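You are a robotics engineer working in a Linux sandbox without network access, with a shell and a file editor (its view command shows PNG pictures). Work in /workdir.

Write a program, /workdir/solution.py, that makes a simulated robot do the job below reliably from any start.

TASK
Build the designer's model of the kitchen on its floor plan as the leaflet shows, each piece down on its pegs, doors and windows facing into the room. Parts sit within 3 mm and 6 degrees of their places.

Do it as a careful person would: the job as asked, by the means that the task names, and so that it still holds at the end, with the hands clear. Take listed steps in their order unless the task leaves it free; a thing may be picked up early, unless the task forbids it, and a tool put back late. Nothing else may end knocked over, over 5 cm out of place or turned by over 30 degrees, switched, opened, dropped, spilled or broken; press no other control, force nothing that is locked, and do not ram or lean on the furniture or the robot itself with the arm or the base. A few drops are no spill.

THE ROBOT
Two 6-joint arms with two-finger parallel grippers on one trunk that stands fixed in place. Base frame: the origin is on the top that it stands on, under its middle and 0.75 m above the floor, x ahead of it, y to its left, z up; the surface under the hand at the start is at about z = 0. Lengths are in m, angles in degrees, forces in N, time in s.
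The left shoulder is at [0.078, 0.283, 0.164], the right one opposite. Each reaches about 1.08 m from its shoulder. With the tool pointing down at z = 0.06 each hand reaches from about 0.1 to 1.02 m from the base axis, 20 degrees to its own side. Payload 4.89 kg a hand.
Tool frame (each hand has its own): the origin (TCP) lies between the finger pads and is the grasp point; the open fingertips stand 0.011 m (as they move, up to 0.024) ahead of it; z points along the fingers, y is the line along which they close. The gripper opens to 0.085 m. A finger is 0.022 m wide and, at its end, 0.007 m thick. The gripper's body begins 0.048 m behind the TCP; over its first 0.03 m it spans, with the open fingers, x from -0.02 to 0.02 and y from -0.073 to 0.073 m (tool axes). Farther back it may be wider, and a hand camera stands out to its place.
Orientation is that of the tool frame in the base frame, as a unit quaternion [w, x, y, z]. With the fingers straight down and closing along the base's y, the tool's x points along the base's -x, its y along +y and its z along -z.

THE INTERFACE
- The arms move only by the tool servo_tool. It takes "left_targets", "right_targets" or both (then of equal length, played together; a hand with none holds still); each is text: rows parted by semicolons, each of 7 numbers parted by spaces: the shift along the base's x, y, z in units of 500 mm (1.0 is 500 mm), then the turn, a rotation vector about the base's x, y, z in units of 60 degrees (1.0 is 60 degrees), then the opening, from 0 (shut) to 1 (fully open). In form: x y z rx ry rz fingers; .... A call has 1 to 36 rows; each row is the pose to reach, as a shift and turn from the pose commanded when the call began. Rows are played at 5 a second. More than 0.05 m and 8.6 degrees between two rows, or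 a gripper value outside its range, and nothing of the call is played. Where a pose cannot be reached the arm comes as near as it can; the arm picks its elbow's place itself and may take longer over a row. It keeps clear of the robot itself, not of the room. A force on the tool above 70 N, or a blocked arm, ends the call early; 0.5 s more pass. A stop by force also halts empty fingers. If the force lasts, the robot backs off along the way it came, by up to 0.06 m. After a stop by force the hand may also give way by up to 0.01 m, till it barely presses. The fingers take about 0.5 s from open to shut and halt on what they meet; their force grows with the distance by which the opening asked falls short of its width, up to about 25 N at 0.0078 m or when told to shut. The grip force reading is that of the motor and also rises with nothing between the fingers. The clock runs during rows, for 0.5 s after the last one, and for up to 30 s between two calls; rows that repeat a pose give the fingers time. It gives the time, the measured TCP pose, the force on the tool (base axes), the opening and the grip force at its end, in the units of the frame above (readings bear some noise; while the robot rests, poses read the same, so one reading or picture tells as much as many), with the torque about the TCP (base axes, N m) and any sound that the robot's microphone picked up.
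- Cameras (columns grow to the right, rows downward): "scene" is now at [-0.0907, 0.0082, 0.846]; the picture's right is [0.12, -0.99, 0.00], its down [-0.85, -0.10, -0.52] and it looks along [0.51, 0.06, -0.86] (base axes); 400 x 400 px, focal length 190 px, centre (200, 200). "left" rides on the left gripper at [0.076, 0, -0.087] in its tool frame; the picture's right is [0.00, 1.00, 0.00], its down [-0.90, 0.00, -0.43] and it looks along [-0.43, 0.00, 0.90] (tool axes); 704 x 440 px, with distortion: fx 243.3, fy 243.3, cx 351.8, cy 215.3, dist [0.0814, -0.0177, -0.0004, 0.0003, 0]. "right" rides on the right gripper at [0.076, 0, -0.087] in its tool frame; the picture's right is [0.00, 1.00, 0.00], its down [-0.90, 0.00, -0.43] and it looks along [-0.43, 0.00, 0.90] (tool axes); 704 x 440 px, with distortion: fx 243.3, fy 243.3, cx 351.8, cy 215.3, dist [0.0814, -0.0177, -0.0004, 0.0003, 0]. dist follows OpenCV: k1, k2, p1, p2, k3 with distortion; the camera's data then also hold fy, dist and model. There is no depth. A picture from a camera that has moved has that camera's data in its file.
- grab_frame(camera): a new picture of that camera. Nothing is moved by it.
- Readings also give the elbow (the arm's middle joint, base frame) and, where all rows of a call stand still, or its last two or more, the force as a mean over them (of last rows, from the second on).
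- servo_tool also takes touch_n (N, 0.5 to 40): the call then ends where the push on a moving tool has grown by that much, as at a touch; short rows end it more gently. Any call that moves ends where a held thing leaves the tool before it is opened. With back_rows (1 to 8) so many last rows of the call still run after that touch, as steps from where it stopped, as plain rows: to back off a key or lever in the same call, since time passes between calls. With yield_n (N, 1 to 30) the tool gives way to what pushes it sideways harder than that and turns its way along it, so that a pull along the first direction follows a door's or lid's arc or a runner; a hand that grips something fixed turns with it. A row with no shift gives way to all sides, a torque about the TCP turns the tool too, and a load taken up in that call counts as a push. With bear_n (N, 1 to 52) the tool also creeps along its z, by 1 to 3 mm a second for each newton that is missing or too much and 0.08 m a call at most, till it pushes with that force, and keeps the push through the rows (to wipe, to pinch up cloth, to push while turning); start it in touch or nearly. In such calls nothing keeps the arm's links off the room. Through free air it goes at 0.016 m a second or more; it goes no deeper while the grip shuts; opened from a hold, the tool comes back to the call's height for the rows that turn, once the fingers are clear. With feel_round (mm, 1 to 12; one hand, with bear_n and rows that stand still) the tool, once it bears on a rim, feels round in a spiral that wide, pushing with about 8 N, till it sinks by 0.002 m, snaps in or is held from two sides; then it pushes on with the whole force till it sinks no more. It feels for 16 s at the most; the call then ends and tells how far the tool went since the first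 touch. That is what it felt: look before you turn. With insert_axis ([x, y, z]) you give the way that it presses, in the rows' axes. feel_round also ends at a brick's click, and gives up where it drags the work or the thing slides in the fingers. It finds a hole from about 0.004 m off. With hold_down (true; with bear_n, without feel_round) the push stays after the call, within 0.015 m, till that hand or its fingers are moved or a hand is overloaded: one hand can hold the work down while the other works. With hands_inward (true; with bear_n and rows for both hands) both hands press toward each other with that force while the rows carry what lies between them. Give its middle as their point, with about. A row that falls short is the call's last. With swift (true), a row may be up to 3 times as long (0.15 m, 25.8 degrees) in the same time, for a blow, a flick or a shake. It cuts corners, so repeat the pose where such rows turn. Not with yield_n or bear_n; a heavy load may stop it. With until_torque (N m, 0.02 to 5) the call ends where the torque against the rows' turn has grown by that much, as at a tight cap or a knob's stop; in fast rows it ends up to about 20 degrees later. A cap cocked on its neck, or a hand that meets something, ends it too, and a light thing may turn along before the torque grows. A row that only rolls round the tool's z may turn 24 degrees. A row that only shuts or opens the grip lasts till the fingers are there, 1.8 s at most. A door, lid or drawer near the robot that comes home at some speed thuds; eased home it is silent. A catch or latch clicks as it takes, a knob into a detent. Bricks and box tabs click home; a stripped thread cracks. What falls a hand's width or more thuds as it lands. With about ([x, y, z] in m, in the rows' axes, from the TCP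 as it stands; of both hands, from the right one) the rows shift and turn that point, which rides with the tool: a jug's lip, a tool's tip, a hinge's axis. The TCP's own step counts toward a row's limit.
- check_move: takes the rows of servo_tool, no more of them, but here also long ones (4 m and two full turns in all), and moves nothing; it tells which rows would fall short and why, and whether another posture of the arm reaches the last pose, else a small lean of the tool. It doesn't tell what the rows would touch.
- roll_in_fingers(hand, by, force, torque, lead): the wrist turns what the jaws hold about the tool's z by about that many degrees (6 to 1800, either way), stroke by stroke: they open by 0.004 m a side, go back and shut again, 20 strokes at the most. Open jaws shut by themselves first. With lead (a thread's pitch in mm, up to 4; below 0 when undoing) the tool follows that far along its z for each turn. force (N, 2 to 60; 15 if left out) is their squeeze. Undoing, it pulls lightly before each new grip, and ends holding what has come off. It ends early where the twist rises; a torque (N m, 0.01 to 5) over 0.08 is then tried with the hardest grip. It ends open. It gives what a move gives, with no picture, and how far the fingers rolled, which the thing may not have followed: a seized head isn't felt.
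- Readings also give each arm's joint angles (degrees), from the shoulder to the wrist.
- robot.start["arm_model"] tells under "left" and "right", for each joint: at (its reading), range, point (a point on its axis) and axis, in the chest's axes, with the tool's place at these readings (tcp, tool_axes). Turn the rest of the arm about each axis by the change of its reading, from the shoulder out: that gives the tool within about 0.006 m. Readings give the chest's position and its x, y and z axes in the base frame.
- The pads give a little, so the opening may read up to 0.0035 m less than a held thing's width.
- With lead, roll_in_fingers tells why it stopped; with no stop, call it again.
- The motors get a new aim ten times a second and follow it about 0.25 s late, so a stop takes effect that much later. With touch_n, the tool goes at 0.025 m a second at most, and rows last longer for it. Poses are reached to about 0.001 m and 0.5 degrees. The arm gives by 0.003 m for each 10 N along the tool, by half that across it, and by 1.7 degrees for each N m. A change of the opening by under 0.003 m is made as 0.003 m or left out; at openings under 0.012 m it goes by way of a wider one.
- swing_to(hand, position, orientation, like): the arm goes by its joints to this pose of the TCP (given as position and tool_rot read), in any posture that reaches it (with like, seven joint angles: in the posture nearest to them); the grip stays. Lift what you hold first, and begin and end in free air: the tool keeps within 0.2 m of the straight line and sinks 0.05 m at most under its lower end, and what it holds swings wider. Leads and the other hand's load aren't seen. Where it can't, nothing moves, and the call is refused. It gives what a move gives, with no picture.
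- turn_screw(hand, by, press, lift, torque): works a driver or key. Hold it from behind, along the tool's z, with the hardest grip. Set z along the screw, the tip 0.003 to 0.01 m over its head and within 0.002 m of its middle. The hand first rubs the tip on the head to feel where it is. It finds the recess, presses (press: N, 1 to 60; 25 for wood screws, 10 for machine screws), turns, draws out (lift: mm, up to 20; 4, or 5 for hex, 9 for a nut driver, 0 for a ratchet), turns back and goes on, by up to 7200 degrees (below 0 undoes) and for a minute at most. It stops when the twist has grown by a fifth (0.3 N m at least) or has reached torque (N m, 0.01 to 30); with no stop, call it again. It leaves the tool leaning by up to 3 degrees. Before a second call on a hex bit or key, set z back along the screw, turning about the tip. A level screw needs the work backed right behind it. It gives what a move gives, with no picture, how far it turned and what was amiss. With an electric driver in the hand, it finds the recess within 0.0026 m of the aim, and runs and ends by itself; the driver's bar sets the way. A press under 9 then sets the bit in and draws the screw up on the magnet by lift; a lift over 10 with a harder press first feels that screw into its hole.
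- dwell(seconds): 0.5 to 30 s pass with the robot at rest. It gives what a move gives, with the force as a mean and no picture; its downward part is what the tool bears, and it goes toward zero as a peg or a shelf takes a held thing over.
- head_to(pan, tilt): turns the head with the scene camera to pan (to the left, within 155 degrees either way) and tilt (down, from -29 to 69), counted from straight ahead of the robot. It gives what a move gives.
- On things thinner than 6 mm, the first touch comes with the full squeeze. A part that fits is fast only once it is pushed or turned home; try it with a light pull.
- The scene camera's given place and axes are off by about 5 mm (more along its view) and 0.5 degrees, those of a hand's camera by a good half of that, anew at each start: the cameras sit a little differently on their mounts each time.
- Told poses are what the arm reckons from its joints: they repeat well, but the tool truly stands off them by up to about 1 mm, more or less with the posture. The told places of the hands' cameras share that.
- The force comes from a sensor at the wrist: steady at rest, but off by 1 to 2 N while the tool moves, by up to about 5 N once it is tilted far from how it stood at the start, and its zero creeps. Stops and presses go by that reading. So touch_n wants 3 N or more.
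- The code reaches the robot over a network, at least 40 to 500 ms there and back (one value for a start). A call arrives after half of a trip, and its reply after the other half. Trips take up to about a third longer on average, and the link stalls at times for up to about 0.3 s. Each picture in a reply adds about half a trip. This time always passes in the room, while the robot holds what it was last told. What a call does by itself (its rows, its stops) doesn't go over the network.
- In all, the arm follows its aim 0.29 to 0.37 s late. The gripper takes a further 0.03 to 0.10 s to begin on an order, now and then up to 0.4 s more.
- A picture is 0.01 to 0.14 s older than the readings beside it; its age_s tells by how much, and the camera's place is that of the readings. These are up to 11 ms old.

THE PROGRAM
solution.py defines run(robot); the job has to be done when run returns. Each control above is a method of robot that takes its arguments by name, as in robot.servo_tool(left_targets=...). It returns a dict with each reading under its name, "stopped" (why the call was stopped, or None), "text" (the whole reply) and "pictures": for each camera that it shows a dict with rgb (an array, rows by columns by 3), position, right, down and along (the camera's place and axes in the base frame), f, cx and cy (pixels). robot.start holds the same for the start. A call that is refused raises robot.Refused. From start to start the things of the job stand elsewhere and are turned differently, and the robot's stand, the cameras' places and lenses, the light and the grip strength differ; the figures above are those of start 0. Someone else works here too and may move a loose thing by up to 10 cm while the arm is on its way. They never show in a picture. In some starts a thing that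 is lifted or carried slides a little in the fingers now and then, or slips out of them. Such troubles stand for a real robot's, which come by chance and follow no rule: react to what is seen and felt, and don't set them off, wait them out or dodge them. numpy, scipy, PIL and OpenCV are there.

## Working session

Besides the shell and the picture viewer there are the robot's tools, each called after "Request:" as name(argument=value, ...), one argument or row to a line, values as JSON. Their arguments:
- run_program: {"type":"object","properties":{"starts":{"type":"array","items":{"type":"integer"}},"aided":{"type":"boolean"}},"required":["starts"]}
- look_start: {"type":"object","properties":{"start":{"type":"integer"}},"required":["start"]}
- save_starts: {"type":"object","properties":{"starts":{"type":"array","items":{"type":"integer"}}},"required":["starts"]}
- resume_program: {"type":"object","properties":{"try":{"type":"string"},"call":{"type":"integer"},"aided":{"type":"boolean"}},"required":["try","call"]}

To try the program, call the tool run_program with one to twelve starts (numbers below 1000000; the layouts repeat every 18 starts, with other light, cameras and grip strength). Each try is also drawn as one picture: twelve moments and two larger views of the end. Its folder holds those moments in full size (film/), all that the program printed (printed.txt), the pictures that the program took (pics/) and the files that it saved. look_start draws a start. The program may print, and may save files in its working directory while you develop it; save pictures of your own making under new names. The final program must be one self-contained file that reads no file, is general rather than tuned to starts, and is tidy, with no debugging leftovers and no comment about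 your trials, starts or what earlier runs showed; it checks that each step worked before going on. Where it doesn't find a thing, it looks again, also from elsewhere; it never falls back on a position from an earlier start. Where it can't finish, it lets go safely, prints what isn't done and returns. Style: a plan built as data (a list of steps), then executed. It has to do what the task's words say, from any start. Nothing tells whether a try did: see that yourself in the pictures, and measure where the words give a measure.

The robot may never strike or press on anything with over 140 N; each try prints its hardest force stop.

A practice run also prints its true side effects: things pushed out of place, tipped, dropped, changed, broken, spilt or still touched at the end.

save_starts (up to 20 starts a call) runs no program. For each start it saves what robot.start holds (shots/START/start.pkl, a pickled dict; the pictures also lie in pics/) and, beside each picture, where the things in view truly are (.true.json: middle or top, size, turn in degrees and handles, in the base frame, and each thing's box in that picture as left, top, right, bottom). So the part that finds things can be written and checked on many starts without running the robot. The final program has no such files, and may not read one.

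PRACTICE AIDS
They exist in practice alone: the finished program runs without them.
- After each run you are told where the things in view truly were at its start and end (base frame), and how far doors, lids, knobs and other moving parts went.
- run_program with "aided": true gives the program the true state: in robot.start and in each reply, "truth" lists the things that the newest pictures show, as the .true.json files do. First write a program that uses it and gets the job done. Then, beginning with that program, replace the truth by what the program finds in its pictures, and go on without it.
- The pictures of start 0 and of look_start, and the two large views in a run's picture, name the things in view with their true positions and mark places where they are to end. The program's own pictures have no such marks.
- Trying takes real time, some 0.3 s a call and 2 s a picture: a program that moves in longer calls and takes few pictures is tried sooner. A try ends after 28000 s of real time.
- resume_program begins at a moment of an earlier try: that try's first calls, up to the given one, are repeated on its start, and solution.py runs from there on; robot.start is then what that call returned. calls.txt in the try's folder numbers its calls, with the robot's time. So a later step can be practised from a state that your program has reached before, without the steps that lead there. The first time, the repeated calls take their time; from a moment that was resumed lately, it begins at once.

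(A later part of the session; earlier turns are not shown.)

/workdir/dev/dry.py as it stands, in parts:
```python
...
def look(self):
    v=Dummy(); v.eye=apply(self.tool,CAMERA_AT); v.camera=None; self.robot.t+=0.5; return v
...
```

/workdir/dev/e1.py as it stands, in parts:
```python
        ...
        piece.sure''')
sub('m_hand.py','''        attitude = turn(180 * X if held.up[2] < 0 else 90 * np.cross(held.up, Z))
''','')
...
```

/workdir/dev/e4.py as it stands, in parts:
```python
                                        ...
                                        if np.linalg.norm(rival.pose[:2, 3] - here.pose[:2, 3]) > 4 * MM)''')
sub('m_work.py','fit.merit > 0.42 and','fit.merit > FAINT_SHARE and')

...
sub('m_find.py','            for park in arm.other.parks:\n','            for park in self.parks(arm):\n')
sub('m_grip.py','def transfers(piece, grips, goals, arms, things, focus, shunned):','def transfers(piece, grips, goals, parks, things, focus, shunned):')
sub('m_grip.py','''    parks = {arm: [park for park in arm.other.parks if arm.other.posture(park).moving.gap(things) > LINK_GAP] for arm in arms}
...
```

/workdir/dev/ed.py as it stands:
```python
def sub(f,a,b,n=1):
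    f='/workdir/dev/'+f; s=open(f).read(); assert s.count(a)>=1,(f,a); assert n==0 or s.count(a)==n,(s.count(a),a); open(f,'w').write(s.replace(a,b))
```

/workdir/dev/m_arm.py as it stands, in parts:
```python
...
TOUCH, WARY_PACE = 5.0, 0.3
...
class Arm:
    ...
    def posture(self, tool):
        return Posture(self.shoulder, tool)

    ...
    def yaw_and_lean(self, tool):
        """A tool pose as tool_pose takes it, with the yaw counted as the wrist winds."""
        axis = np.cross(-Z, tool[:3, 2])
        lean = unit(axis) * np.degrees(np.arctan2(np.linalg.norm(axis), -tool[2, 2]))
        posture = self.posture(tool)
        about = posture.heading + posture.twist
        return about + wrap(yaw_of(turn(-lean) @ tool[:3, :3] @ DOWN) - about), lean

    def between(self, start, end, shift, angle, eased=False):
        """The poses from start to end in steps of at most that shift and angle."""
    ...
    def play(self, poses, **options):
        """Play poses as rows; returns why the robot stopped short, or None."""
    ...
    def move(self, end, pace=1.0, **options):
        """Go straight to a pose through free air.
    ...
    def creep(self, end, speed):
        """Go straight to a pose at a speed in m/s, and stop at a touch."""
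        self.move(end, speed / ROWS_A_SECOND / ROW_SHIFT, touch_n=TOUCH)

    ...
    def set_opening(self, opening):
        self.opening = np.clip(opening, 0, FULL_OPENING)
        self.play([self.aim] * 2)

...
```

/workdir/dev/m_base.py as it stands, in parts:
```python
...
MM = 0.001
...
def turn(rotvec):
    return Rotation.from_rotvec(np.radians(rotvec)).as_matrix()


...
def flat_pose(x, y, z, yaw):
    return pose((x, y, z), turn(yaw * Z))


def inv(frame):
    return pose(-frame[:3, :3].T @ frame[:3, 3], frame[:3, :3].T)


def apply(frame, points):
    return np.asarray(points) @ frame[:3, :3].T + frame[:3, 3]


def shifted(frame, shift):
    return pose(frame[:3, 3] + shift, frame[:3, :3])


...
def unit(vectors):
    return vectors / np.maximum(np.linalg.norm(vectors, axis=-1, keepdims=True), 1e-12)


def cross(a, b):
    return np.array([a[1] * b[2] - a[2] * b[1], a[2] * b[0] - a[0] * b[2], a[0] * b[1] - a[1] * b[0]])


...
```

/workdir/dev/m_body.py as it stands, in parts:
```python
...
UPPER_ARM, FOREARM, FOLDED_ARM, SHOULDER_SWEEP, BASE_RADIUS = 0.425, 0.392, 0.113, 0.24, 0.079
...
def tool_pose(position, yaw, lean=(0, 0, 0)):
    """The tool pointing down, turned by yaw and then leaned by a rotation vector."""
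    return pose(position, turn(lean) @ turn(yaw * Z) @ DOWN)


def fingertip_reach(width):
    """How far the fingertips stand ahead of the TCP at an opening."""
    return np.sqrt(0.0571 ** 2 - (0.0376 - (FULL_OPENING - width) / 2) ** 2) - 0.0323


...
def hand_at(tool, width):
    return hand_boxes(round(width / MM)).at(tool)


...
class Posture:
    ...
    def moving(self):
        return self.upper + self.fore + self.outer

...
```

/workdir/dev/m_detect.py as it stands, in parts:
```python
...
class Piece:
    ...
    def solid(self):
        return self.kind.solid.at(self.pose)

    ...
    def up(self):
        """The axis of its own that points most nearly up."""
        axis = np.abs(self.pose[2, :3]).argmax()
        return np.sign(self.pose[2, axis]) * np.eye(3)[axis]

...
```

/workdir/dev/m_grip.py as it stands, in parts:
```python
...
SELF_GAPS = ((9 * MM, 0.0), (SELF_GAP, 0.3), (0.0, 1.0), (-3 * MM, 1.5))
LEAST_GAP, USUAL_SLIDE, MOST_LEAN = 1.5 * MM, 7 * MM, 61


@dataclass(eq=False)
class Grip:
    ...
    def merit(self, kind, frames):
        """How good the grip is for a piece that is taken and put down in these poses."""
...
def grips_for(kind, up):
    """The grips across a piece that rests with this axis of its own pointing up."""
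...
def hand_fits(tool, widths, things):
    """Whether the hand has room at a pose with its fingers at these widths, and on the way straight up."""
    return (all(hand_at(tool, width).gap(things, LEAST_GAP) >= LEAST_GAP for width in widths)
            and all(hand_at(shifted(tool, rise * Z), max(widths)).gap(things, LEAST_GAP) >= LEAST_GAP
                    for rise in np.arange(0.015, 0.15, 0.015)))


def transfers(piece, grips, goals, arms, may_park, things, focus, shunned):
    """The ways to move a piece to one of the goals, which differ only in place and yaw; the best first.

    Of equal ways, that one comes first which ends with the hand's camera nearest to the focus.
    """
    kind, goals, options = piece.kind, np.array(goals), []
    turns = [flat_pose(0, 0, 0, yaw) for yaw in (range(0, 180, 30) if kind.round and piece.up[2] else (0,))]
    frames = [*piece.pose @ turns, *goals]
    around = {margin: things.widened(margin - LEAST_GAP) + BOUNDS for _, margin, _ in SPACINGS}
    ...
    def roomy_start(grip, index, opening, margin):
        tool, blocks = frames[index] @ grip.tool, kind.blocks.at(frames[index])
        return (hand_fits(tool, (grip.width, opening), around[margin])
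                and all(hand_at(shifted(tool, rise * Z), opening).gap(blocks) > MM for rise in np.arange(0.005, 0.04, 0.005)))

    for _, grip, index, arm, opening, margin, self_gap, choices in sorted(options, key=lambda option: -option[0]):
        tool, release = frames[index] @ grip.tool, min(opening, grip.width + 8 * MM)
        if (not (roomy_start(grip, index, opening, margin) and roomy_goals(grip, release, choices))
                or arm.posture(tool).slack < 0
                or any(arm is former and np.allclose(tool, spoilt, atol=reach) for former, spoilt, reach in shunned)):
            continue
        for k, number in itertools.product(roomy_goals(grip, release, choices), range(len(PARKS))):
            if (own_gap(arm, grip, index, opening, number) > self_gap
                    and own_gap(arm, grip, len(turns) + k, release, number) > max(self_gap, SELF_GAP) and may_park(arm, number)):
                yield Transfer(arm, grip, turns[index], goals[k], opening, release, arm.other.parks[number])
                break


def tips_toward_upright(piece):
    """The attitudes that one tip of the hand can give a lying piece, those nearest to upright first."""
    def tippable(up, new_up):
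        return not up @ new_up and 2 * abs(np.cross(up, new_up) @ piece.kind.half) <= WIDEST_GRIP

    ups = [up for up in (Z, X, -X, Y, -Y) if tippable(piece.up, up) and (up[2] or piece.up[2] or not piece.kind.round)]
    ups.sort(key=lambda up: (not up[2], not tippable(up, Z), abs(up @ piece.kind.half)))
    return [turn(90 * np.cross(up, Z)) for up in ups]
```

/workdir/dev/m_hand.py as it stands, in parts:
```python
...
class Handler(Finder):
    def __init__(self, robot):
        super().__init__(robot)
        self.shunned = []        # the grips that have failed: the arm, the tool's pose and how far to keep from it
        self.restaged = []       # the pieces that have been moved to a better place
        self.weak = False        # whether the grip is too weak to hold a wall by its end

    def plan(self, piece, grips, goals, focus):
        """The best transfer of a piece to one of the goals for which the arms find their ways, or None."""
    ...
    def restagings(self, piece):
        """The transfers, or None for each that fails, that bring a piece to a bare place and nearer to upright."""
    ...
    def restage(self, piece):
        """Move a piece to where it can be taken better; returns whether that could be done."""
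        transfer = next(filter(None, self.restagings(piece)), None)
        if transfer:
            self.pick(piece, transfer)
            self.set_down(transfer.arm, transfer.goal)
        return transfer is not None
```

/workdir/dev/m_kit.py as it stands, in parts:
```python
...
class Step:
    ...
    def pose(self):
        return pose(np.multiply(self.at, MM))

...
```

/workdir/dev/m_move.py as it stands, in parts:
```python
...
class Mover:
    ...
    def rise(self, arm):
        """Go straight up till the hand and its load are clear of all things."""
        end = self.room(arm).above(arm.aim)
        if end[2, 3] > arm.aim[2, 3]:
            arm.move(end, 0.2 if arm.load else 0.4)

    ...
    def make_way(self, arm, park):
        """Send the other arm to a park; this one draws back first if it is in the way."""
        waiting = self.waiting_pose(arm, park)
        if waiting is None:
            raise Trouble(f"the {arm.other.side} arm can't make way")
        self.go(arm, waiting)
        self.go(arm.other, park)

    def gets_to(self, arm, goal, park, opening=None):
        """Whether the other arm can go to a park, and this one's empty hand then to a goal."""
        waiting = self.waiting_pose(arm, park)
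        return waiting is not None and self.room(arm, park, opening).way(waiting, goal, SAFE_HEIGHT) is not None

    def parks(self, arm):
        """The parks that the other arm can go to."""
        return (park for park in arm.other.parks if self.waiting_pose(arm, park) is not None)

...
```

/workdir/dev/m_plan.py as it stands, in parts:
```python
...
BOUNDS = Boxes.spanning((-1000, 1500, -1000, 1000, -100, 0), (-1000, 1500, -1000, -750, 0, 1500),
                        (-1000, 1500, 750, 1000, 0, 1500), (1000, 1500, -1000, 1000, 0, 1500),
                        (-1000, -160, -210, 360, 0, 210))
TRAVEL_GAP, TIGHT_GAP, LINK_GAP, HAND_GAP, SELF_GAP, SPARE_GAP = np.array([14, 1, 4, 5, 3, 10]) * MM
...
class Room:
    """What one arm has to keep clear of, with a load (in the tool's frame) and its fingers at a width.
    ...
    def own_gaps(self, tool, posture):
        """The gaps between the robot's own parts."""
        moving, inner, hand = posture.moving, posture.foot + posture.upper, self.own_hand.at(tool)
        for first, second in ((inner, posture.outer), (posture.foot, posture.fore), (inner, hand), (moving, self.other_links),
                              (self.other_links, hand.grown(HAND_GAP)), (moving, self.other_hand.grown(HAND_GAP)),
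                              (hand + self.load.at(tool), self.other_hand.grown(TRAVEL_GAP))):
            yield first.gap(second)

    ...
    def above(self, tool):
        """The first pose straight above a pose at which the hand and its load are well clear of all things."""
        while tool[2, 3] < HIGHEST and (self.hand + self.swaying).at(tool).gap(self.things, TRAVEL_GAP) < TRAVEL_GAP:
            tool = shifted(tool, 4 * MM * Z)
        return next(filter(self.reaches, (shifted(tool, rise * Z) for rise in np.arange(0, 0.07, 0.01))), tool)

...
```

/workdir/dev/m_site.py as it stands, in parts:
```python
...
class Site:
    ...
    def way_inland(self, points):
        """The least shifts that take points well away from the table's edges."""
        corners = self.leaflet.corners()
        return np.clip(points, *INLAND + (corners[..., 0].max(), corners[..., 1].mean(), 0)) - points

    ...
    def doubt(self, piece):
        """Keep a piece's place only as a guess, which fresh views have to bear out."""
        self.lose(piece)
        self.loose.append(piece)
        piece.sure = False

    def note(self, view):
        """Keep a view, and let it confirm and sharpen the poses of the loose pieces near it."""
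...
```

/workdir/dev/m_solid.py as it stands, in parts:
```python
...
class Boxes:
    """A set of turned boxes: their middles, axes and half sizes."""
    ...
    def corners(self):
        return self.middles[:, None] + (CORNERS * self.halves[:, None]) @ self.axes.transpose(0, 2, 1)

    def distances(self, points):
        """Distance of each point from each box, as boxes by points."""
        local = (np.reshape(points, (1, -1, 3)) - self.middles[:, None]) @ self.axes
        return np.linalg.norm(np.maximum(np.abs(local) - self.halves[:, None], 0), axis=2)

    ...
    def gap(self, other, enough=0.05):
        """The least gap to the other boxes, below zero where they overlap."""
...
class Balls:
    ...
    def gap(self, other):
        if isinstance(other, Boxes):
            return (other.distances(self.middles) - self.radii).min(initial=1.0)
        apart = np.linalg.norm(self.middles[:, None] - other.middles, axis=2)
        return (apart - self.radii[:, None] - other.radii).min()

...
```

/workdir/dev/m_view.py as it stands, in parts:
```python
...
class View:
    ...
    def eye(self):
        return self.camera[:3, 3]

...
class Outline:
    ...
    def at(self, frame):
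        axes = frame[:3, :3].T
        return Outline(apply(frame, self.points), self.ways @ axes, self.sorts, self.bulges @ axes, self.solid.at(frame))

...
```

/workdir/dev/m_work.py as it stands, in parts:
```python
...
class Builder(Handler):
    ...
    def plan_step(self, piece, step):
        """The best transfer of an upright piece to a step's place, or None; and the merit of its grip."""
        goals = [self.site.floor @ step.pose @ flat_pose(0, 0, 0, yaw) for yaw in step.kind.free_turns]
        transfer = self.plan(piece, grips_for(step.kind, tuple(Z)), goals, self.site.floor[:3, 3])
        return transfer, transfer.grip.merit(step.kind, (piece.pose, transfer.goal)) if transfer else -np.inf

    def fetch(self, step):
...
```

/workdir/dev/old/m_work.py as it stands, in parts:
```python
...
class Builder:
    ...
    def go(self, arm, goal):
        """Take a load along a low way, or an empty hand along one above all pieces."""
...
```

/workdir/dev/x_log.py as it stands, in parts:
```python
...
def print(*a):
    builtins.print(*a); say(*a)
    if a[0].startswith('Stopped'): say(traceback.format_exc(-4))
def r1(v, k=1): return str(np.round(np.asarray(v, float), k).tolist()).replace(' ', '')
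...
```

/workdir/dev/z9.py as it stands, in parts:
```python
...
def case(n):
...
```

```bash
cd /workdir/dev; export OMP_NUM_THREADS=1 OPENBLAS_NUM_THREADS=1; python - <<'E'
from ed import sub
sub('m_work.py','''        goals = [self.site.floor @ step.pose @ flat_pose(0, 0, 0, yaw) for yaw in step.kind.free_turns]
        transfer = self.plan(piece, grips_for(step.kind, tuple(Z)), goals, self.site.floor[:3, 3])
''','''        grips, focus = grips_for(step.kind, tuple(Z)), self.site.floor[:3, 3]
        goals = [self.site.floor @ step.pose @ flat_pose(0, 0, 0, yaw) for yaw in step.kind.free_turns]
        inward = [goal for goal in goals if apply(inv(goal), focus)[1] * apply(inv(piece.pose), focus)[1] > 0]
        transfer = self.plan(piece, grips, inward, focus) if piece.rack and len(goals) > 1 else None
        transfer = transfer or self.plan(piece, grips, goals, focus)
''')
sub('m_work.py','''        """The best transfer of an upright piece to a step's place, or None; and the merit of its grip."""
''','''        """The best transfer of an upright piece to a step's place, or None; and the merit of its grip.

        A plain wall keeps that side toward the plate's middle which it has so on its strip, if it can.
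        """
''')
sub('m_work.py','''        else:
            self.shunned = []
            site.doubt(piece)
''','''        elif not self.shove(piece):
            self.shunned = []
            site.doubt(piece)
''')
sub('m_grip.py','''def tips_toward_upright(piece):''','''def shoves(piece, things, roominess):
    """The tool poses from which shut fingers can slide a piece to a roomier place, each with its shift; the best first."""
    kind, hand, options = piece.kind, hand_at(pose(), 0), []
    leans = [0 * X] + [size * turn(bearing * Z) @ X for size in (15, 30, 42) for bearing in range(0, 360, 45)]
    for yaw, normal in itertools.product((0, 30, 60) if kind.round and piece.up[2] else (0,), (*np.eye(3), *-np.eye(3))):
        frame, side = piece.pose @ flat_pose(0, 0, 0, yaw), np.cross(normal, piece.up)
        way = -unit(frame[:3, :3] @ normal * [1, 1, 0])
        slides = [piece.solid.at(pose(part * SHOVE * way)) for part in (0.3, 0.6, 1)]
        gain = roominess(slides[-1]) - roominess(piece.solid)
        if not normal @ piece.up and gain > 0 and all(solid.gap(things) > -MM for solid in slides):
            for offset, roll, lean in itertools.product((0, -0.7, 0.7), range(0, 360, 90), leans):
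                tool = tool_pose((0, 0, 0), np.degrees(np.arctan2(way[1], way[0])) + roll, lean)
                spot = apply(frame, kind.middle + (normal + offset * side) * kind.half) - SHOVE_START * way
                spot -= fingertip_reach(0) * tool[:3, 2]
                spot[2] = piece.solid.corners()[..., 2].min() + 2 * LEAST_GAP - hand[:2].at(tool).corners()[..., 2].min()
                options.append((gain * (1 - abs(offset)) * (1 - np.linalg.norm(lean) / 90), shifted(tool, spot), way))
    for _, tool, way in sorted(options, key=lambda option: -option[0]):
        if (LEAST_GAP < hand[:2].at(tool).gap(piece.solid) < hand[4:].at(tool).gap(piece.solid)
                and hand_fits(tool, (0,), things + piece.solid)
                and all(hand_fits(shifted(tool, part * SHOVE * way), (0,), things) for part in (0.5, 1))):
            yield tool, SHOVE * way


def tips_toward_upright(piece):''')
sub('m_grip.py','''LEAST_GAP, USUAL_SLIDE, MOST_LEAN = 1.5 * MM, 7 * MM, 61
''','''LEAST_GAP, USUAL_SLIDE, MOST_LEAN = 1.5 * MM, 7 * MM, 61
SHOVE, SHOVE_START = 60 * MM, 17 * MM
''')
sub('m_hand.py','''        return transfer is not None
''','''        return transfer is not None

    def plan_shove(self, piece):
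        """The arm that can slide a piece away from other things and the arms' feet, with its park, pose and shift; or None."""
        things = self.site.things(piece)

        def roominess(solid):
            feet = solid.distances([arm.shoulder * [1, 1, 0] for arm in self.arms]).min()
            outland = np.linalg.norm(self.site.way_inland(solid.middles[0]))
            return min(feet, SHOULDER_SWEEP) + solid.gap(things, 0.025) - outland / 2

        for (tool, shift), arm in itertools.product(shoves(piece, things + BOUNDS, roominess), self.arms):
            poses = [shifted(tool, part * shift + rise * Z) for part in (0, 0.5, 1) for rise in (0, 0.05)]
            for park in () if is_shunned(arm, tool, self.shunned) else arm.other.parks:
                room = Room(arm, things, park, Boxes(), 0)
                if all(map(room.reaches, poses)) and self.gets_to(arm, self.room(arm, park).above(tool), park):
                    return arm, park, tool, shift
        return None

    def shove(self, piece):
        """Slide a piece that can't be gripped to a roomier place; returns whether that could be done."""
        shove = self.plan_shove(piece)
        if shove:
            arm, park, tool, shift = shove
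            self.shunned.append((arm, tool, 0.02))
            self.make_way(arm, park)
            arm.set_opening(0)
            self.go(arm, self.room(arm).above(tool))
            self.site.note(arm.look())
            self.site.doubt(piece)
            arm.creep(tool, 0.025)
            arm.move(shifted(tool, shift), 0.1, touch_n=2 * TOUCH)
            arm.move(shifted(tool, 0.9 * shift), 0.1)
            piece.pose = shifted(piece.pose, 0.87 * shift)
            self.rise(arm)
        return shove is not None
''')
sub('m_grip.py','''                or arm.posture(tool).slack < 0
                or any(arm is former and np.allclose(tool, spoilt, atol=reach) for former, spoilt, reach in shunned)):
''','''                or arm.posture(tool).slack < 0 or is_shunned(arm, tool, shunned)):
''')
sub('m_grip.py','''def transfers(piece, grips,''','''def is_shunned(arm, tool, shunned):
    return any(arm is former and np.allclose(tool, spoilt, atol=reach) for former, spoilt, reach in shunned)


def transfers(piece, grips,''')
E
cd ..; cat > dev/z11.py <<'E'
from z9 import *
for n in eval(sys.argv[1]):
    b,p,a,s,d=case(n)
    for k in range(2):
        t0=time.time(); r=b.plan_shove(p)
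        print(n,p.kind.name,(p.middle-a.shoulder)[:2].round(3),r and (r[0].side,r1(r[0].yaw_and_lean(r[2])[1],0),r1(apply(inv(p.pose),r[2][:3,3]+fingertip_reach(0)*r[2][:3,2])/MM,0),r1(r[3],3)),round(time.time()-t0),flush=True)
        if not r: break
        b.shove(p); p.sure=True; t=next(filter(None,b.restagings(p)),None); print('   then',t and round(t.grip.merit(p.kind,(p.pose,t.goal)),2),round(time.time()-t0),flush=True)
        if t: break
E
sed -i '1a def r1(v,k=1): return np.round(np.asarray(v,float),k).tolist()' dev/z11.py
(timeout 400 python dev/z11.py "[4,5,33]" > /tmp/f0 2>&1 &); timeout 400 python dev/z11.py "[14,2,37,8]" > /tmp/f1 2>&1; sleep 2; cat /tmp/f0 /tmp/f1
```

```text
4 island top [ 0.065 -0.107] None 4
5 microwave [0.126 0.001] None 2
33 crown molding [-0.007  0.115] ('right', [-21.0, -21.0, 0.0], [48.0, 33.0, 8.0], [0.025, 0.055, -0.0]) 5
14 island top [ 0.068 -0.129] ('right', [11.0, 11.0, -0.0], [44.0, -44.0, 6.0], [0.005, -0.06, -0.0]) 5
   then -0.09 29
2 pedal bin [0.113 0.002] None 6
37 island top [ 0.118 -0.064] ('left', [30.0, -0.0, 0.0], [45.0, 44.0, 9.0], [0.06, -0.007, -0.0]) 3
   then 0.98 8
8 drawer chest [0.008 0.127] None 1
```

```bash
cd /workdir; export OMP_NUM_THREADS=1 OPENBLAS_NUM_THREADS=1; cat /tmp/f0 | tail -2; cat > dev/z12.py <<'E'
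from z9 import *
def r1(v,k=1): return np.round(np.asarray(v,float),k).tolist()
for n in eval(sys.argv[1]):
    b,p,a,s,d=case(n); things=b.site.things(p)
    def roominess(solid): return min(solid.distances([arm.shoulder * [1, 1, 0] for arm in b.arms]).min(), SHOULDER_SWEEP) + solid.gap(things, 0.025)
    c=collections.defaultdict(list)
    for tool,shift in shoves(p,things+BOUNDS,roominess):
        for arm in b.arms:
            room=Room(arm,things,arm.other.parks[0 if arm is a else 2],Boxes(),0); po=arm.posture(tool)
            c[(arm.side,str(r1(shift,3)))].append((round(min(room.own_gaps(tool,po))/MM,1) if po.slack>0.01 and po.moving.gap(room.things)>LINK_GAP else -99))
    print(n,p.kind.name,r1(p.middle-a.shoulder,3),{k:(len(v),float(max(v))) for k,v in c.items()},[(q.kind.name,r1(q.middle-a.shoulder,2)) for q in b.site.loose if q is not p and p.solid.gap(q.solid+q.rack,0.1)<0.08])
E
python dev/z12.py "[4,5,2,8]"
```

```text
5 microwave [0.126 0.001] None 2
33 crown molding [-0.007  0.115] ('right', [-21.0, -21.0, 0.0], [48.0, 33.0, 8.0], [0.025, 0.055, -0.0]) 5
4 island top [0.065, -0.107, -0.159] {('right', '[0.019, -0.057, -0.0]'): (264, -35.4), ('left', '[0.019, -0.057, -0.0]'): (264, -3.8)} [('hutch wall', [0.31, -0.01, -0.09]), ('arch', [0.3, -0.06, -0.09])]
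5 microwave [0.126, 0.001, -0.155] {('right', '[0.033, 0.05, -0.0]'): (140, -99.0), ('left', '[0.033, 0.05, -0.0]'): (140, -99.0)} [('patio door wall', [0.32, 0.03, -0.09]), ('window wall', [0.31, -0.02, -0.1])]
2 pedal bin [0.113, 0.002, -0.152] {('right', '[0.027, -0.054, -0.0]'): (86, -99.0), ('left', '[0.027, -0.054, -0.0]'): (86, -99.0), ('right', '[0.033, 0.05, -0.0]'): (121, -99.0), ('left', '[0.033, 0.05, -0.0]'): (121, -99.0), ('right', '[0.003, 0.06, -0.0]'): (78, -99.0), ('left', '[0.003, 0.06, -0.0]'): (78, -99.0), ('right', '[-0.003, -0.06, -0.0]'): (65, -22.4), ('left', '[-0.003, -0.06, -0.0]'): (65, -99.0)} [('window wall', [0.3, -0.0, -0.1]), ('patio door wall', [0.3, 0.05, -0.09])]
8 drawer chest [0.008, 0.127, -0.139] {('right', '[0.023, 0.055, -0.0]'): (76, -18.5), ('left', '[0.023, 0.055, -0.0]'): (76, -99.0), ('right', '[-0.055, 0.023, -0.0]'): (45, 3.6), ('left', '[-0.055, 0.023, -0.0]'): (45, -37.9)} [('crown molding', [0.14, 0.14, -0.16])]
```

```bash
cd /workdir; cat dev/build.sh; cat > dev/x_drag.py <<'E'

def run(robot):
    b=Builder(robot); right,left=b.arms
    for arm,top,lean,way,press in ((right,(0.211,-0.203,0.012),(20,0,0),(0,0.05,0),1.0),(left,(0.641,0.332,0.032),(0,0,0),(-0.05,0,0),0.5),(right,(0.466,-0.234,0.017),(0,20,0),(0,-0.05,0),0.0)):
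        arm.set_opening(0)
        t=tool_pose((0,0,0),0,lean); c=hand_at(t,0)[:2].corners().reshape(-1,3); low=c[c[:,2]<c[:,2].min()+0.2*MM].mean(0); t=shifted(t,top-low)
        arm.move(shifted(t,0.25*Z)); arm.move(shifted(t,0.02*Z),0.4); arm.look()
        print(arm.play(arm.between(arm.aim,shifted(t,-5*MM*Z),MM,1),touch_n=3),(arm.aim-t)[:3,3].round(4),arm.force)
        s=shifted(arm.aim,-press*MM*Z); arm.play([s]*3); print(arm.force)
        for k in 1,2:
            e=shifted(s,np.array(way)*k/2); print(arm.play(arm.between(arm.aim,e,3*MM,1)+[e]*2),arm.force)
        arm.move(shifted(arm.aim,0.03*Z),0.1); arm.look(); arm.move(shifted(arm.aim,0.2*Z))
E
dev/build.sh x_drag.py
```

```text
#!/bin/bash
# usage: build.sh [extra files]; concatenates the modules into solution.py
cd /workdir/dev
cat $(for m in base solid body view kit floor face detect lean arm plan grip site move find hand work; do [ -f m_$m.py ] && echo m_$m.py; done) "$@" > ../solution.py
python -c "import ast;ast.parse(open('/workdir/solution.py').read())"
```

Request:
run_program(
  starts=[16],
  aided=true,
)

```text
start 16: the program crashed; ended at 9 s after 4 calls; force stops 0; side effects: none; picture: runs/041_start16/film.png
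truly, at the start (base frame, m): model floor middle [0.369, 0.036, 0.013], turned -91.0 degrees; model drawer chest middle [0.026, -0.217, 0.028], turned 140.0 degrees; model beadboard niche middle [0.366, -0.204, 0.017], turned -88.0 degrees; model china cupboard middle [0.405, -0.211, 0.024], turned -93.0 degrees; model pantry middle [0.551, -0.358, 0.066], turned -49.0 degrees; model pantry middle [0.224, -0.256, 0.066], turned -69.0 degrees; model crown molding middle [0.166, -0.199, 0.006], turned 175.0 degrees; model fridge middle [0.556, 0.45, 0.052], turned 107.0 degrees; model fridge cupboard middle [0.641, 0.332, 0.016], turned -98.0 degrees; model island base middle [0.32, 0.303, 0.025], turned -179.0 degrees; model sink unit middle [0.472, 0.303, 0.024], turned -175.0 degrees; model sink counter middle [0.405, 0.338, 0.012], turned -180.0 degrees; model microwave middle [0.466, -0.234, 0.009], turned -20.0 degrees; model hutch wall middle [0.326, 0.507, 0.078], turned -3.0 degrees; model arch middle [0.324, 0.457, 0.078], turned -3.0 degrees; model patio door wall middle [0.341, -0.37, 0.071], turned -70.0 degrees
truly, at the end (base frame, m): model floor middle [0.369, 0.036, 0.013], turned -91.0 degrees; model drawer chest middle [0.026, -0.217, 0.028], turned 140.0 degrees; model beadboard niche middle [0.366, -0.204, 0.017], turned -88.0 degrees; model china cupboard middle [0.405, -0.211, 0.024], turned -93.0 degrees; model pantry middle [0.551, -0.358, 0.066], turned -49.0 degrees; model pantry middle [0.224, -0.256, 0.066], turned -69.0 degrees; model crown molding middle [0.166, -0.199, 0.006], turned 175.0 degrees; model fridge middle [0.556, 0.45, 0.052], turned 107.0 degrees; model fridge cupboard middle [0.641, 0.332, 0.016], turned -98.0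 degrees; model island base middle [0.32, 0.303, 0.025], turned -179.0 degrees; model island top middle [0.181, 0.338, 0.005], turned -5.0 degrees; model sink unit middle [0.472, 0.303, 0.024], turned -175.0 degrees; model sink counter middle [0.405, 0.338, 0.012], turned -180.0 degrees; model hutch wall middle [0.326, 0.507, 0.078], turned -3.0 degrees; model arch middle [0.324, 0.457, 0.078], turned -3.0 degrees; model patio door wall middle [0.341, -0.37, 0.071], turned -70.0 degrees
Traceback (most recent call last):
  File "solution.py", line 2721, in run
    arm.move(shifted(t,0.25*Z)); arm.move(shifted(t,0.02*Z),0.4); arm.look()
                                 ~~~~~~~~^^^^^^^^^^^^^^^^^^^^^^^
  File "solution.py", line 1368, in move
    raise Blocked(f"the {self.side} arm fell short")
<run_path>.Blocked: the right arm fell short
```

```bash
cd /workdir; sed -i 's/(20,0,0),(0,0.05,0)/(-22,0,0),(0,0.05,0)/' dev/x_drag.py; dev/build.sh x_drag.py
```

```text
(no output)
```

Request:
run_program(
  starts=[16],
  aided=true,
)

```text
start 16: the program ran to its end; ended at 84 s after 33 calls; force stops 0; side effects: none; picture: runs/042_start16/film.png
truly, at the start (base frame, m): model floor middle [0.369, 0.036, 0.013], turned -91.0 degrees; model drawer chest middle [0.026, -0.217, 0.028], turned 140.0 degrees; model beadboard niche middle [0.366, -0.204, 0.017], turned -88.0 degrees; model china cupboard middle [0.405, -0.211, 0.024], turned -93.0 degrees; model pantry middle [0.551, -0.358, 0.066], turned -49.0 degrees; model pantry middle [0.224, -0.256, 0.066], turned -69.0 degrees; model crown molding middle [0.166, -0.199, 0.006], turned 175.0 degrees; model fridge middle [0.556, 0.45, 0.052], turned 107.0 degrees; model fridge cupboard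 middle [0.641, 0.332, 0.016], turned -98.0 degrees; model island base middle [0.32, 0.303, 0.025], turned -179.0 degrees; model sink unit middle [0.472, 0.303, 0.024], turned -175.0 degrees; model sink counter middle [0.405, 0.338, 0.012], turned -180.0 degrees; model microwave middle [0.466, -0.234, 0.009], turned -20.0 degrees; model hutch wall middle [0.326, 0.507, 0.078], turned -3.0 degrees; model arch middle [0.324, 0.457, 0.078], turned -3.0 degrees; model patio door wall middle [0.341, -0.37, 0.071], turned -70.0 degrees
truly, at the end (base frame, m): model floor middle [0.369, 0.036, 0.013], turned -91.0 degrees; model drawer chest middle [0.026, -0.217, 0.028], turned 140.0 degrees; model beadboard niche middle [0.366, -0.204, 0.017], turned -88.0 degrees; model china cupboard middle [0.405, -0.211, 0.024], turned -93.0 degrees; model pantry middle [0.551, -0.358, 0.066], turned -49.0 degrees; model pantry middle [0.224, -0.256, 0.066], turned -69.0 degrees; model crown molding middle [0.165, -0.151, 0.006], turned 175.0 degrees; model fridge middle [0.556, 0.45, 0.052], turned 107.0 degrees; model fridge cupboard middle [0.592, 0.332, 0.016], turned -98.0 degrees; model island base middle [0.32, 0.303, 0.025], turned -179.0 degrees; model island top middle [0.181, 0.338, 0.005], turned -5.0 degrees; model sink unit middle [0.472, 0.303, 0.024], turned -175.0 degrees; model sink counter middle [0.405, 0.338, 0.012], turned -180.0 degrees; model microwave middle [0.466, -0.248, 0.009], turned -20.0 degrees; model pedal bin middle [0.295, -0.269, 0.012], turned 80.0 degrees; model hutch wall middle [0.326, 0.507, 0.078], turned -3.0 degrees
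stopped in row 24 (right hand): the force on the tool changed by as much as was asked; the commanded pose now lies on the row's line, as far along as the tool got [ 0.0003 -0.0002 -0.0019] [-0.3 -1.7  0.8]
[-1.3 -1.3  3.7]
None [ 0.  -2.6  3.3]
None [ 0.  -2.9  3.5]
stopped in row 23 (left hand): the force on the tool changed by as much as was asked; the commanded pose now lies on the row's line, as far along as the tool got [ 0.     -0.0002 -0.0002] [ 0.  -0.1  0.4]
[0.1 0.1 0.3]
None [ 1.7 -0.6  2.6]
None [1.3 0.2 2.9]
stopped in row 23 (right hand): the force on the tool changed by as much as was asked; the commanded pose now lies on the row's line, as far along as the tool got [ 0.0004  0.0005 -0.0008] [-1.1 -0.9  1.6]
[-1.3 -1.1  1.4]
None [-0.7 -0.5  1.3]
None [-1.  -0.9  0.6]
```

```bash
cd /workdir; ls dev dev/old; wc -l dev/m_*.py; cat dev/build.sh; cat dev/x_drag.py
```

```text
dev:
P0.pkl
all_truth.pkl
brief.sh
build.sh
cal.pkl
cand0.pkl
cand1.pkl
cand10.pkl
cand11.pkl
cand12.pkl
cand13.pkl
cand14.pkl
cand15.pkl
cand16.pkl
cand17.pkl
cand2.pkl
cand3.pkl
cand4.pkl
cand5.pkl
cand6.pkl
cand7.pkl
cand8.pkl
cand9.pkl
contacts.pkl
crown_truth.pkl
crown_views.pkl
det0.pkl
det1.pkl
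det10.pkl
det11.pkl
det12.pkl
det13.pkl
det14.pkl
det15.pkl
det16.pkl
det17.pkl
det2.pkl
det3.pkl
det4.pkl
det5.pkl
det6.pkl
det7.pkl
det8.pkl
det9.pkl
dry.py
dryall.sh
dv.py
e1.py
e2.py
e3.py
e4.py
e5.py
e6.py
e7.py
ed.py
ex1.py
ex2.py
ex3.py
fin.py
found0.pkl
found1.pkl
found10.pkl
found11.pkl
found12.pkl
found13.pkl
found14.pkl
found15.pkl
found16.pkl
found17.pkl
found2.pkl
found3.pkl
found4.pkl
found5.pkl
found6.pkl
found7.pkl
found8.pkl
found9.pkl
m_arm.py
m_base.py
m_body.py
m_detect.py
m_face.py
m_find.py
m_floor.py
m_grip.py
m_hand.py
m_kit.py
m_lean.py
m_move.py
m_plan.py
m_site.py
m_solid.py
m_view.py
m_work.py
mkres.py
mlib.py
mounts.pkl
old
prof.py
rp.py
selfgap.pkl
show.sh
t1.py
t10.py
t11.py
t12.py
t13.py
t14.py
t15.py
t16.py
t17.py
t18.py
t2.py
t20.py
t21.py
t22.py
t23.py
t24.py
t25.py
t26.py
t27.py
t28.py
t29.py
t3.py
t30.py
t31.py
t32.py
t33.py
t34.py
t35.py
t36.py
t37.py
t38.py
t39.py
t4.py
t40.py
t41.py
t42.py
t43.py
t44.py
t45.py
t46.py
t47.py
t48.py
t49.py
t5.py
t50.py
t51.py
t52.py
t53.py
t54.py
t55.py
t56.py
t57.py
t58.py
t59.py
t6.py
t60.py
t61.py
t62.py
t63.py
t64.py
t65.py
t66.py
t67.py
t68.py
t69.py
t7.py
t70.py
t71.py
t72.py
t73.py
t74.py
t75.py
t76.py
t77.py
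t78.py
t79.py
t8.py
t80.py
t81.py
t82.py
t83.py
t84.py
t85.py
t86.py
t87.py
t88.py
t89.py
t9.py
t90.py
t91.py
t92.py
t93.py
t94.py
t95.py
t96.py
t97.py
t98.py
t99.py
top.py
u1.py
u10.py
u11.py
u12.py
u13.py
u14.py
u15.py
u16.py
u2.py
u20.py
u21.py
u22.py
u23.py
u24.py
u25.py
u26.py
u27.py
u28.py
u3.py
u4.py
u5.py
u6.py
u7.py
u8.py
u9.py
util.py
v1.py
v2.py
v3.py
v4.py
v5.py
v6.py
v7.py
v8.py
v9.py
w1.py
w2.py
w3.py
w4.py
w5.py
w6.py
w7.py
w8.py
x_cal.py
x_close.py
x_drag.py
x_known.py
x_log.py
x_peg.py
x_peg2.py
x_post.py
x_probe.py
x_res.py
x_survey.py
y1.py
y10.py
y11.py
y2.py
y3.py
y4.py
y5.py
y6.py
y7.py
y8.py
y9.py
z1.py
z10.py
z11.py
z12.py
z2.py
z3.py
z4.py
z5.py
z6.py
z7.py
z8.py
z9.py

dev/old:
m_arm.py
m_base.py
m_body.py
m_detect.py
m_face.py
m_floor.py
m_grip.py
m_kit.py
m_plan.py
m_site.py
m_solid.py
m_view.py
m_work.py
sol020.py
v018
v020
v027
v030
v033
v037
v038
v039
v040
x_log.py
   148 dev/m_arm.py
    71 dev/m_base.py
   115 dev/m_body.py
   178 dev/m_detect.py
   122 dev/m_face.py
   148 dev/m_find.py
    79 dev/m_floor.py
   185 dev/m_grip.py
   328 dev/m_hand.py
   151 dev/m_kit.py
    74 dev/m_lean.py
    82 dev/m_move.py
   166 dev/m_plan.py
   244 dev/m_site.py
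    96 dev/m_solid.py
   351 dev/m_view.py
   176 dev/m_work.py
  2714 total
#!/bin/bash
# usage: build.sh [extra files]; concatenates the modules into solution.py
cd /workdir/dev
cat $(for m in base solid body view kit floor face detect lean arm plan grip site move find hand work; do [ -f m_$m.py ] && echo m_$m.py; done) "$@" > ../solution.py
python -c "import ast;ast.parse(open('/workdir/solution.py').read())"

def run(robot):
    b=Builder(robot); right,left=b.arms
    for arm,top,lean,way,press in ((right,(0.211,-0.203,0.012),(-22,0,0),(0,0.05,0),1.0),(left,(0.641,0.332,0.032),(0,0,0),(-0.05,0,0),0.5),(right,(0.466,-0.234,0.017),(0,20,0),(0,-0.05,0),0.0)):
        arm.set_opening(0)
        t=tool_pose((0,0,0),0,lean); c=hand_at(t,0)[:2].corners().reshape(-1,3); low=c[c[:,2]<c[:,2].min()+0.2*MM].mean(0); t=shifted(t,top-low)
        arm.move(shifted(t,0.25*Z)); arm.move(shifted(t,0.02*Z),0.4); arm.look()
        print(arm.play(arm.between(arm.aim,shifted(t,-5*MM*Z),MM,1),touch_n=3),(arm.aim-t)[:3,3].round(4),arm.force)
        s=shifted(arm.aim,-press*MM*Z); arm.play([s]*3); print(arm.force)
        for k in 1,2:
            e=shifted(s,np.array(way)*k/2); print(arm.play(arm.between(arm.aim,e,3*MM,1)+[e]*2),arm.force)
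        arm.move(shifted(arm.aim,0.03*Z),0.1); arm.look(); arm.move(shifted(arm.aim,0.2*Z))
```

```bash
cd /workdir; for f in dev/m_*.py; do diff -u dev/old/v040/$(basename $f) $f; done
```

```text
--- dev/old/v040/m_grip.py	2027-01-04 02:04:47.050694386 +0000
+++ dev/m_grip.py	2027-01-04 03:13:40.597897192 +0000
@@ -13,6 +13,7 @@
 # How far the hand keeps from the robot itself, which may refuse the smaller gaps, and the cost of that.
 SELF_GAPS = ((9 * MM, 0.0), (SELF_GAP, 0.3), (0.0, 1.0), (-3 * MM, 1.5))
 LEAST_GAP, USUAL_SLIDE, MOST_LEAN = 1.5 * MM, 7 * MM, 61
+SHOVE, SHOVE_START = 60 * MM, 17 * MM
 
 
 @dataclass(eq=False)
@@ -95,6 +96,10 @@
                     for rise in np.arange(0.015, 0.15, 0.015)))
 
 
+def is_shunned(arm, tool, shunned):
+    return any(arm is former and np.allclose(tool, spoilt, atol=reach) for former, spoilt, reach in shunned)
+
+
 def transfers(piece, grips, goals, arms, may_park, things, focus, shunned):
     """The ways to move a piece to one of the goals, which differ only in place and yaw; the best first.
 
@@ -138,8 +143,7 @@
     for _, grip, index, arm, opening, margin, self_gap, choices in sorted(options, key=lambda option: -option[0]):
         tool, release = frames[index] @ grip.tool, min(opening, grip.width + 8 * MM)
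         if (not (roomy_start(grip, index, opening, margin) and roomy_goals(grip, release, choices))
-                or arm.posture(tool).slack < 0
-                or any(arm is former and np.allclose(tool, spoilt, atol=reach) for former, spoilt, reach in shunned)):
+                or arm.posture(tool).slack < 0 or is_shunned(arm, tool, shunned)):
             continue
         for k, number in itertools.product(roomy_goals(grip, release, choices), range(len(PARKS))):
             if (own_gap(arm, grip, index, opening, number) > self_gap
@@ -148,6 +152,29 @@
                 break
 
 
+def shoves(piece, things, roominess):
+    """The tool poses from which shut fingers can slide a piece to a roomier place, each with its shift; the best first."""
+    kind, hand, options = piece.kind, hand_at(pose(), 0), []
+    leans = [0 * X] + [size * turn(bearing * Z) @ X for size in (15, 30, 42) for bearing in range(0, 360, 45)]
+    for yaw, normal in itertools.product((0, 30, 60) if kind.round and piece.up[2] else (0,), (*np.eye(3), *-np.eye(3))):
+        frame, side = piece.pose @ flat_pose(0, 0, 0, yaw), np.cross(normal, piece.up)
+        way = -unit(frame[:3, :3] @ normal * [1, 1, 0])
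+        slides = [piece.solid.at(pose(part * SHOVE * way)) for part in (0.3, 0.6, 1)]
+        gain = roominess(slides[-1]) - roominess(piece.solid)
+        if not normal @ piece.up and gain > 0 and all(solid.gap(things) > -MM for solid in slides):
+            for offset, roll, lean in itertools.product((0, -0.7, 0.7), range(0, 360, 90), leans):
+                tool = tool_pose((0, 0, 0), np.degrees(np.arctan2(way[1], way[0])) + roll, lean)
+                spot = apply(frame, kind.middle + (normal + offset * side) * kind.half) - SHOVE_START * way
+                spot -= fingertip_reach(0) * tool[:3, 2]
+                spot[2] = piece.solid.corners()[..., 2].min() + 2 * LEAST_GAP - hand[:2].at(tool).corners()[..., 2].min()
+                options.append((gain * (1 - abs(offset)) * (1 - np.linalg.norm(lean) / 90), shifted(tool, spot), way))
+    for _, tool, way in sorted(options, key=lambda option: -option[0]):
+        if (LEAST_GAP < hand[:2].at(tool).gap(piece.solid) < hand[4:].at(tool).gap(piece.solid)
+                and hand_fits(tool, (0,), things + piece.solid)
+                and all(hand_fits(shifted(tool, part * SHOVE * way), (0,), things) for part in (0.5, 1))):
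+            yield tool, SHOVE * way
+
+
 def tips_toward_upright(piece):
     """The attitudes that one tip of the hand can give a lying piece, those nearest to upright first."""
     def tippable(up, new_up):
--- dev/old/v040/m_hand.py	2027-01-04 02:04:47.050742871 +0000
+++ dev/m_hand.py	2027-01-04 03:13:40.597685557 +0000
@@ -291,3 +291,38 @@
             self.pick(piece, transfer)
             self.set_down(transfer.arm, transfer.goal)
         return transfer is not None
+
+    def plan_shove(self, piece):
+        """The arm that can slide a piece away from other things and the arms' feet, with its park, pose and shift; or None."""
+        things = self.site.things(piece)
+
+        def roominess(solid):
+            feet = solid.distances([arm.shoulder * [1, 1, 0] for arm in self.arms]).min()
+            outland = np.linalg.norm(self.site.way_inland(solid.middles[0]))
+            return min(feet, SHOULDER_SWEEP) + solid.gap(things, 0.025) - outland / 2
+
+        for (tool, shift), arm in itertools.product(shoves(piece, things + BOUNDS, roominess), self.arms):
+            poses = [shifted(tool, part * shift + rise * Z) for part in (0, 0.5, 1) for rise in (0, 0.05)]
+            for park in () if is_shunned(arm, tool, self.shunned) else arm.other.parks:
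+                room = Room(arm, things, park, Boxes(), 0)
+                if all(map(room.reaches, poses)) and self.gets_to(arm, self.room(arm, park).above(tool), park):
+                    return arm, park, tool, shift
+        return None
+
+    def shove(self, piece):
+        """Slide a piece that can't be gripped to a roomier place; returns whether that could be done."""
+        shove = self.plan_shove(piece)
+        if shove:
+            arm, park, tool, shift = shove
+            self.shunned.append((arm, tool, 0.02))
+            self.make_way(arm, park)
+            arm.set_opening(0)
+            self.go(arm, self.room(arm).above(tool))
+            self.site.note(arm.look())
+            self.site.doubt(piece)
+            arm.creep(tool, 0.025)
+            arm.move(shifted(tool, shift), 0.1, touch_n=2 * TOUCH)
+            arm.move(shifted(tool, 0.9 * shift), 0.1)
+            piece.pose = shifted(piece.pose, 0.87 * shift)
+            self.rise(arm)
+        return shove is not None
--- dev/old/v040/m_work.py	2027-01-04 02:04:47.051118835 +0000
+++ dev/m_work.py	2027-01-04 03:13:40.596785844 +0000
@@ -31,9 +31,15 @@
         return next((arm for arm in self.arms if arm.load), None)
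 
     def plan_step(self, piece, step):
-        """The best transfer of an upright piece to a step's place, or None; and the merit of its grip."""
+        """The best transfer of an upright piece to a step's place, or None; and the merit of its grip.
+
+        A plain wall keeps that side toward the plate's middle which it has so on its strip, if it can.
+        """
+        grips, focus = grips_for(step.kind, tuple(Z)), self.site.floor[:3, 3]
         goals = [self.site.floor @ step.pose @ flat_pose(0, 0, 0, yaw) for yaw in step.kind.free_turns]
-        transfer = self.plan(piece, grips_for(step.kind, tuple(Z)), goals, self.site.floor[:3, 3])
+        inward = [goal for goal in goals if apply(inv(goal), focus)[1] * apply(inv(piece.pose), focus)[1] > 0]
+        transfer = self.plan(piece, grips, inward, focus) if piece.rack and len(goals) > 1 else None
+        transfer = transfer or self.plan(piece, grips, goals, focus)
         return transfer, transfer.grip.merit(step.kind, (piece.pose, transfer.goal)) if transfer else -np.inf
 
     def fetch(self, step):
@@ -55,7 +61,7 @@
             self.restaged.append(piece)
         elif transfer:
             self.pick(piece, transfer)
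-        else:
+        elif not self.shove(piece):
             self.shunned = []
             site.doubt(piece)
             raise Trouble(f"the {piece.kind.name} can't be taken")
```

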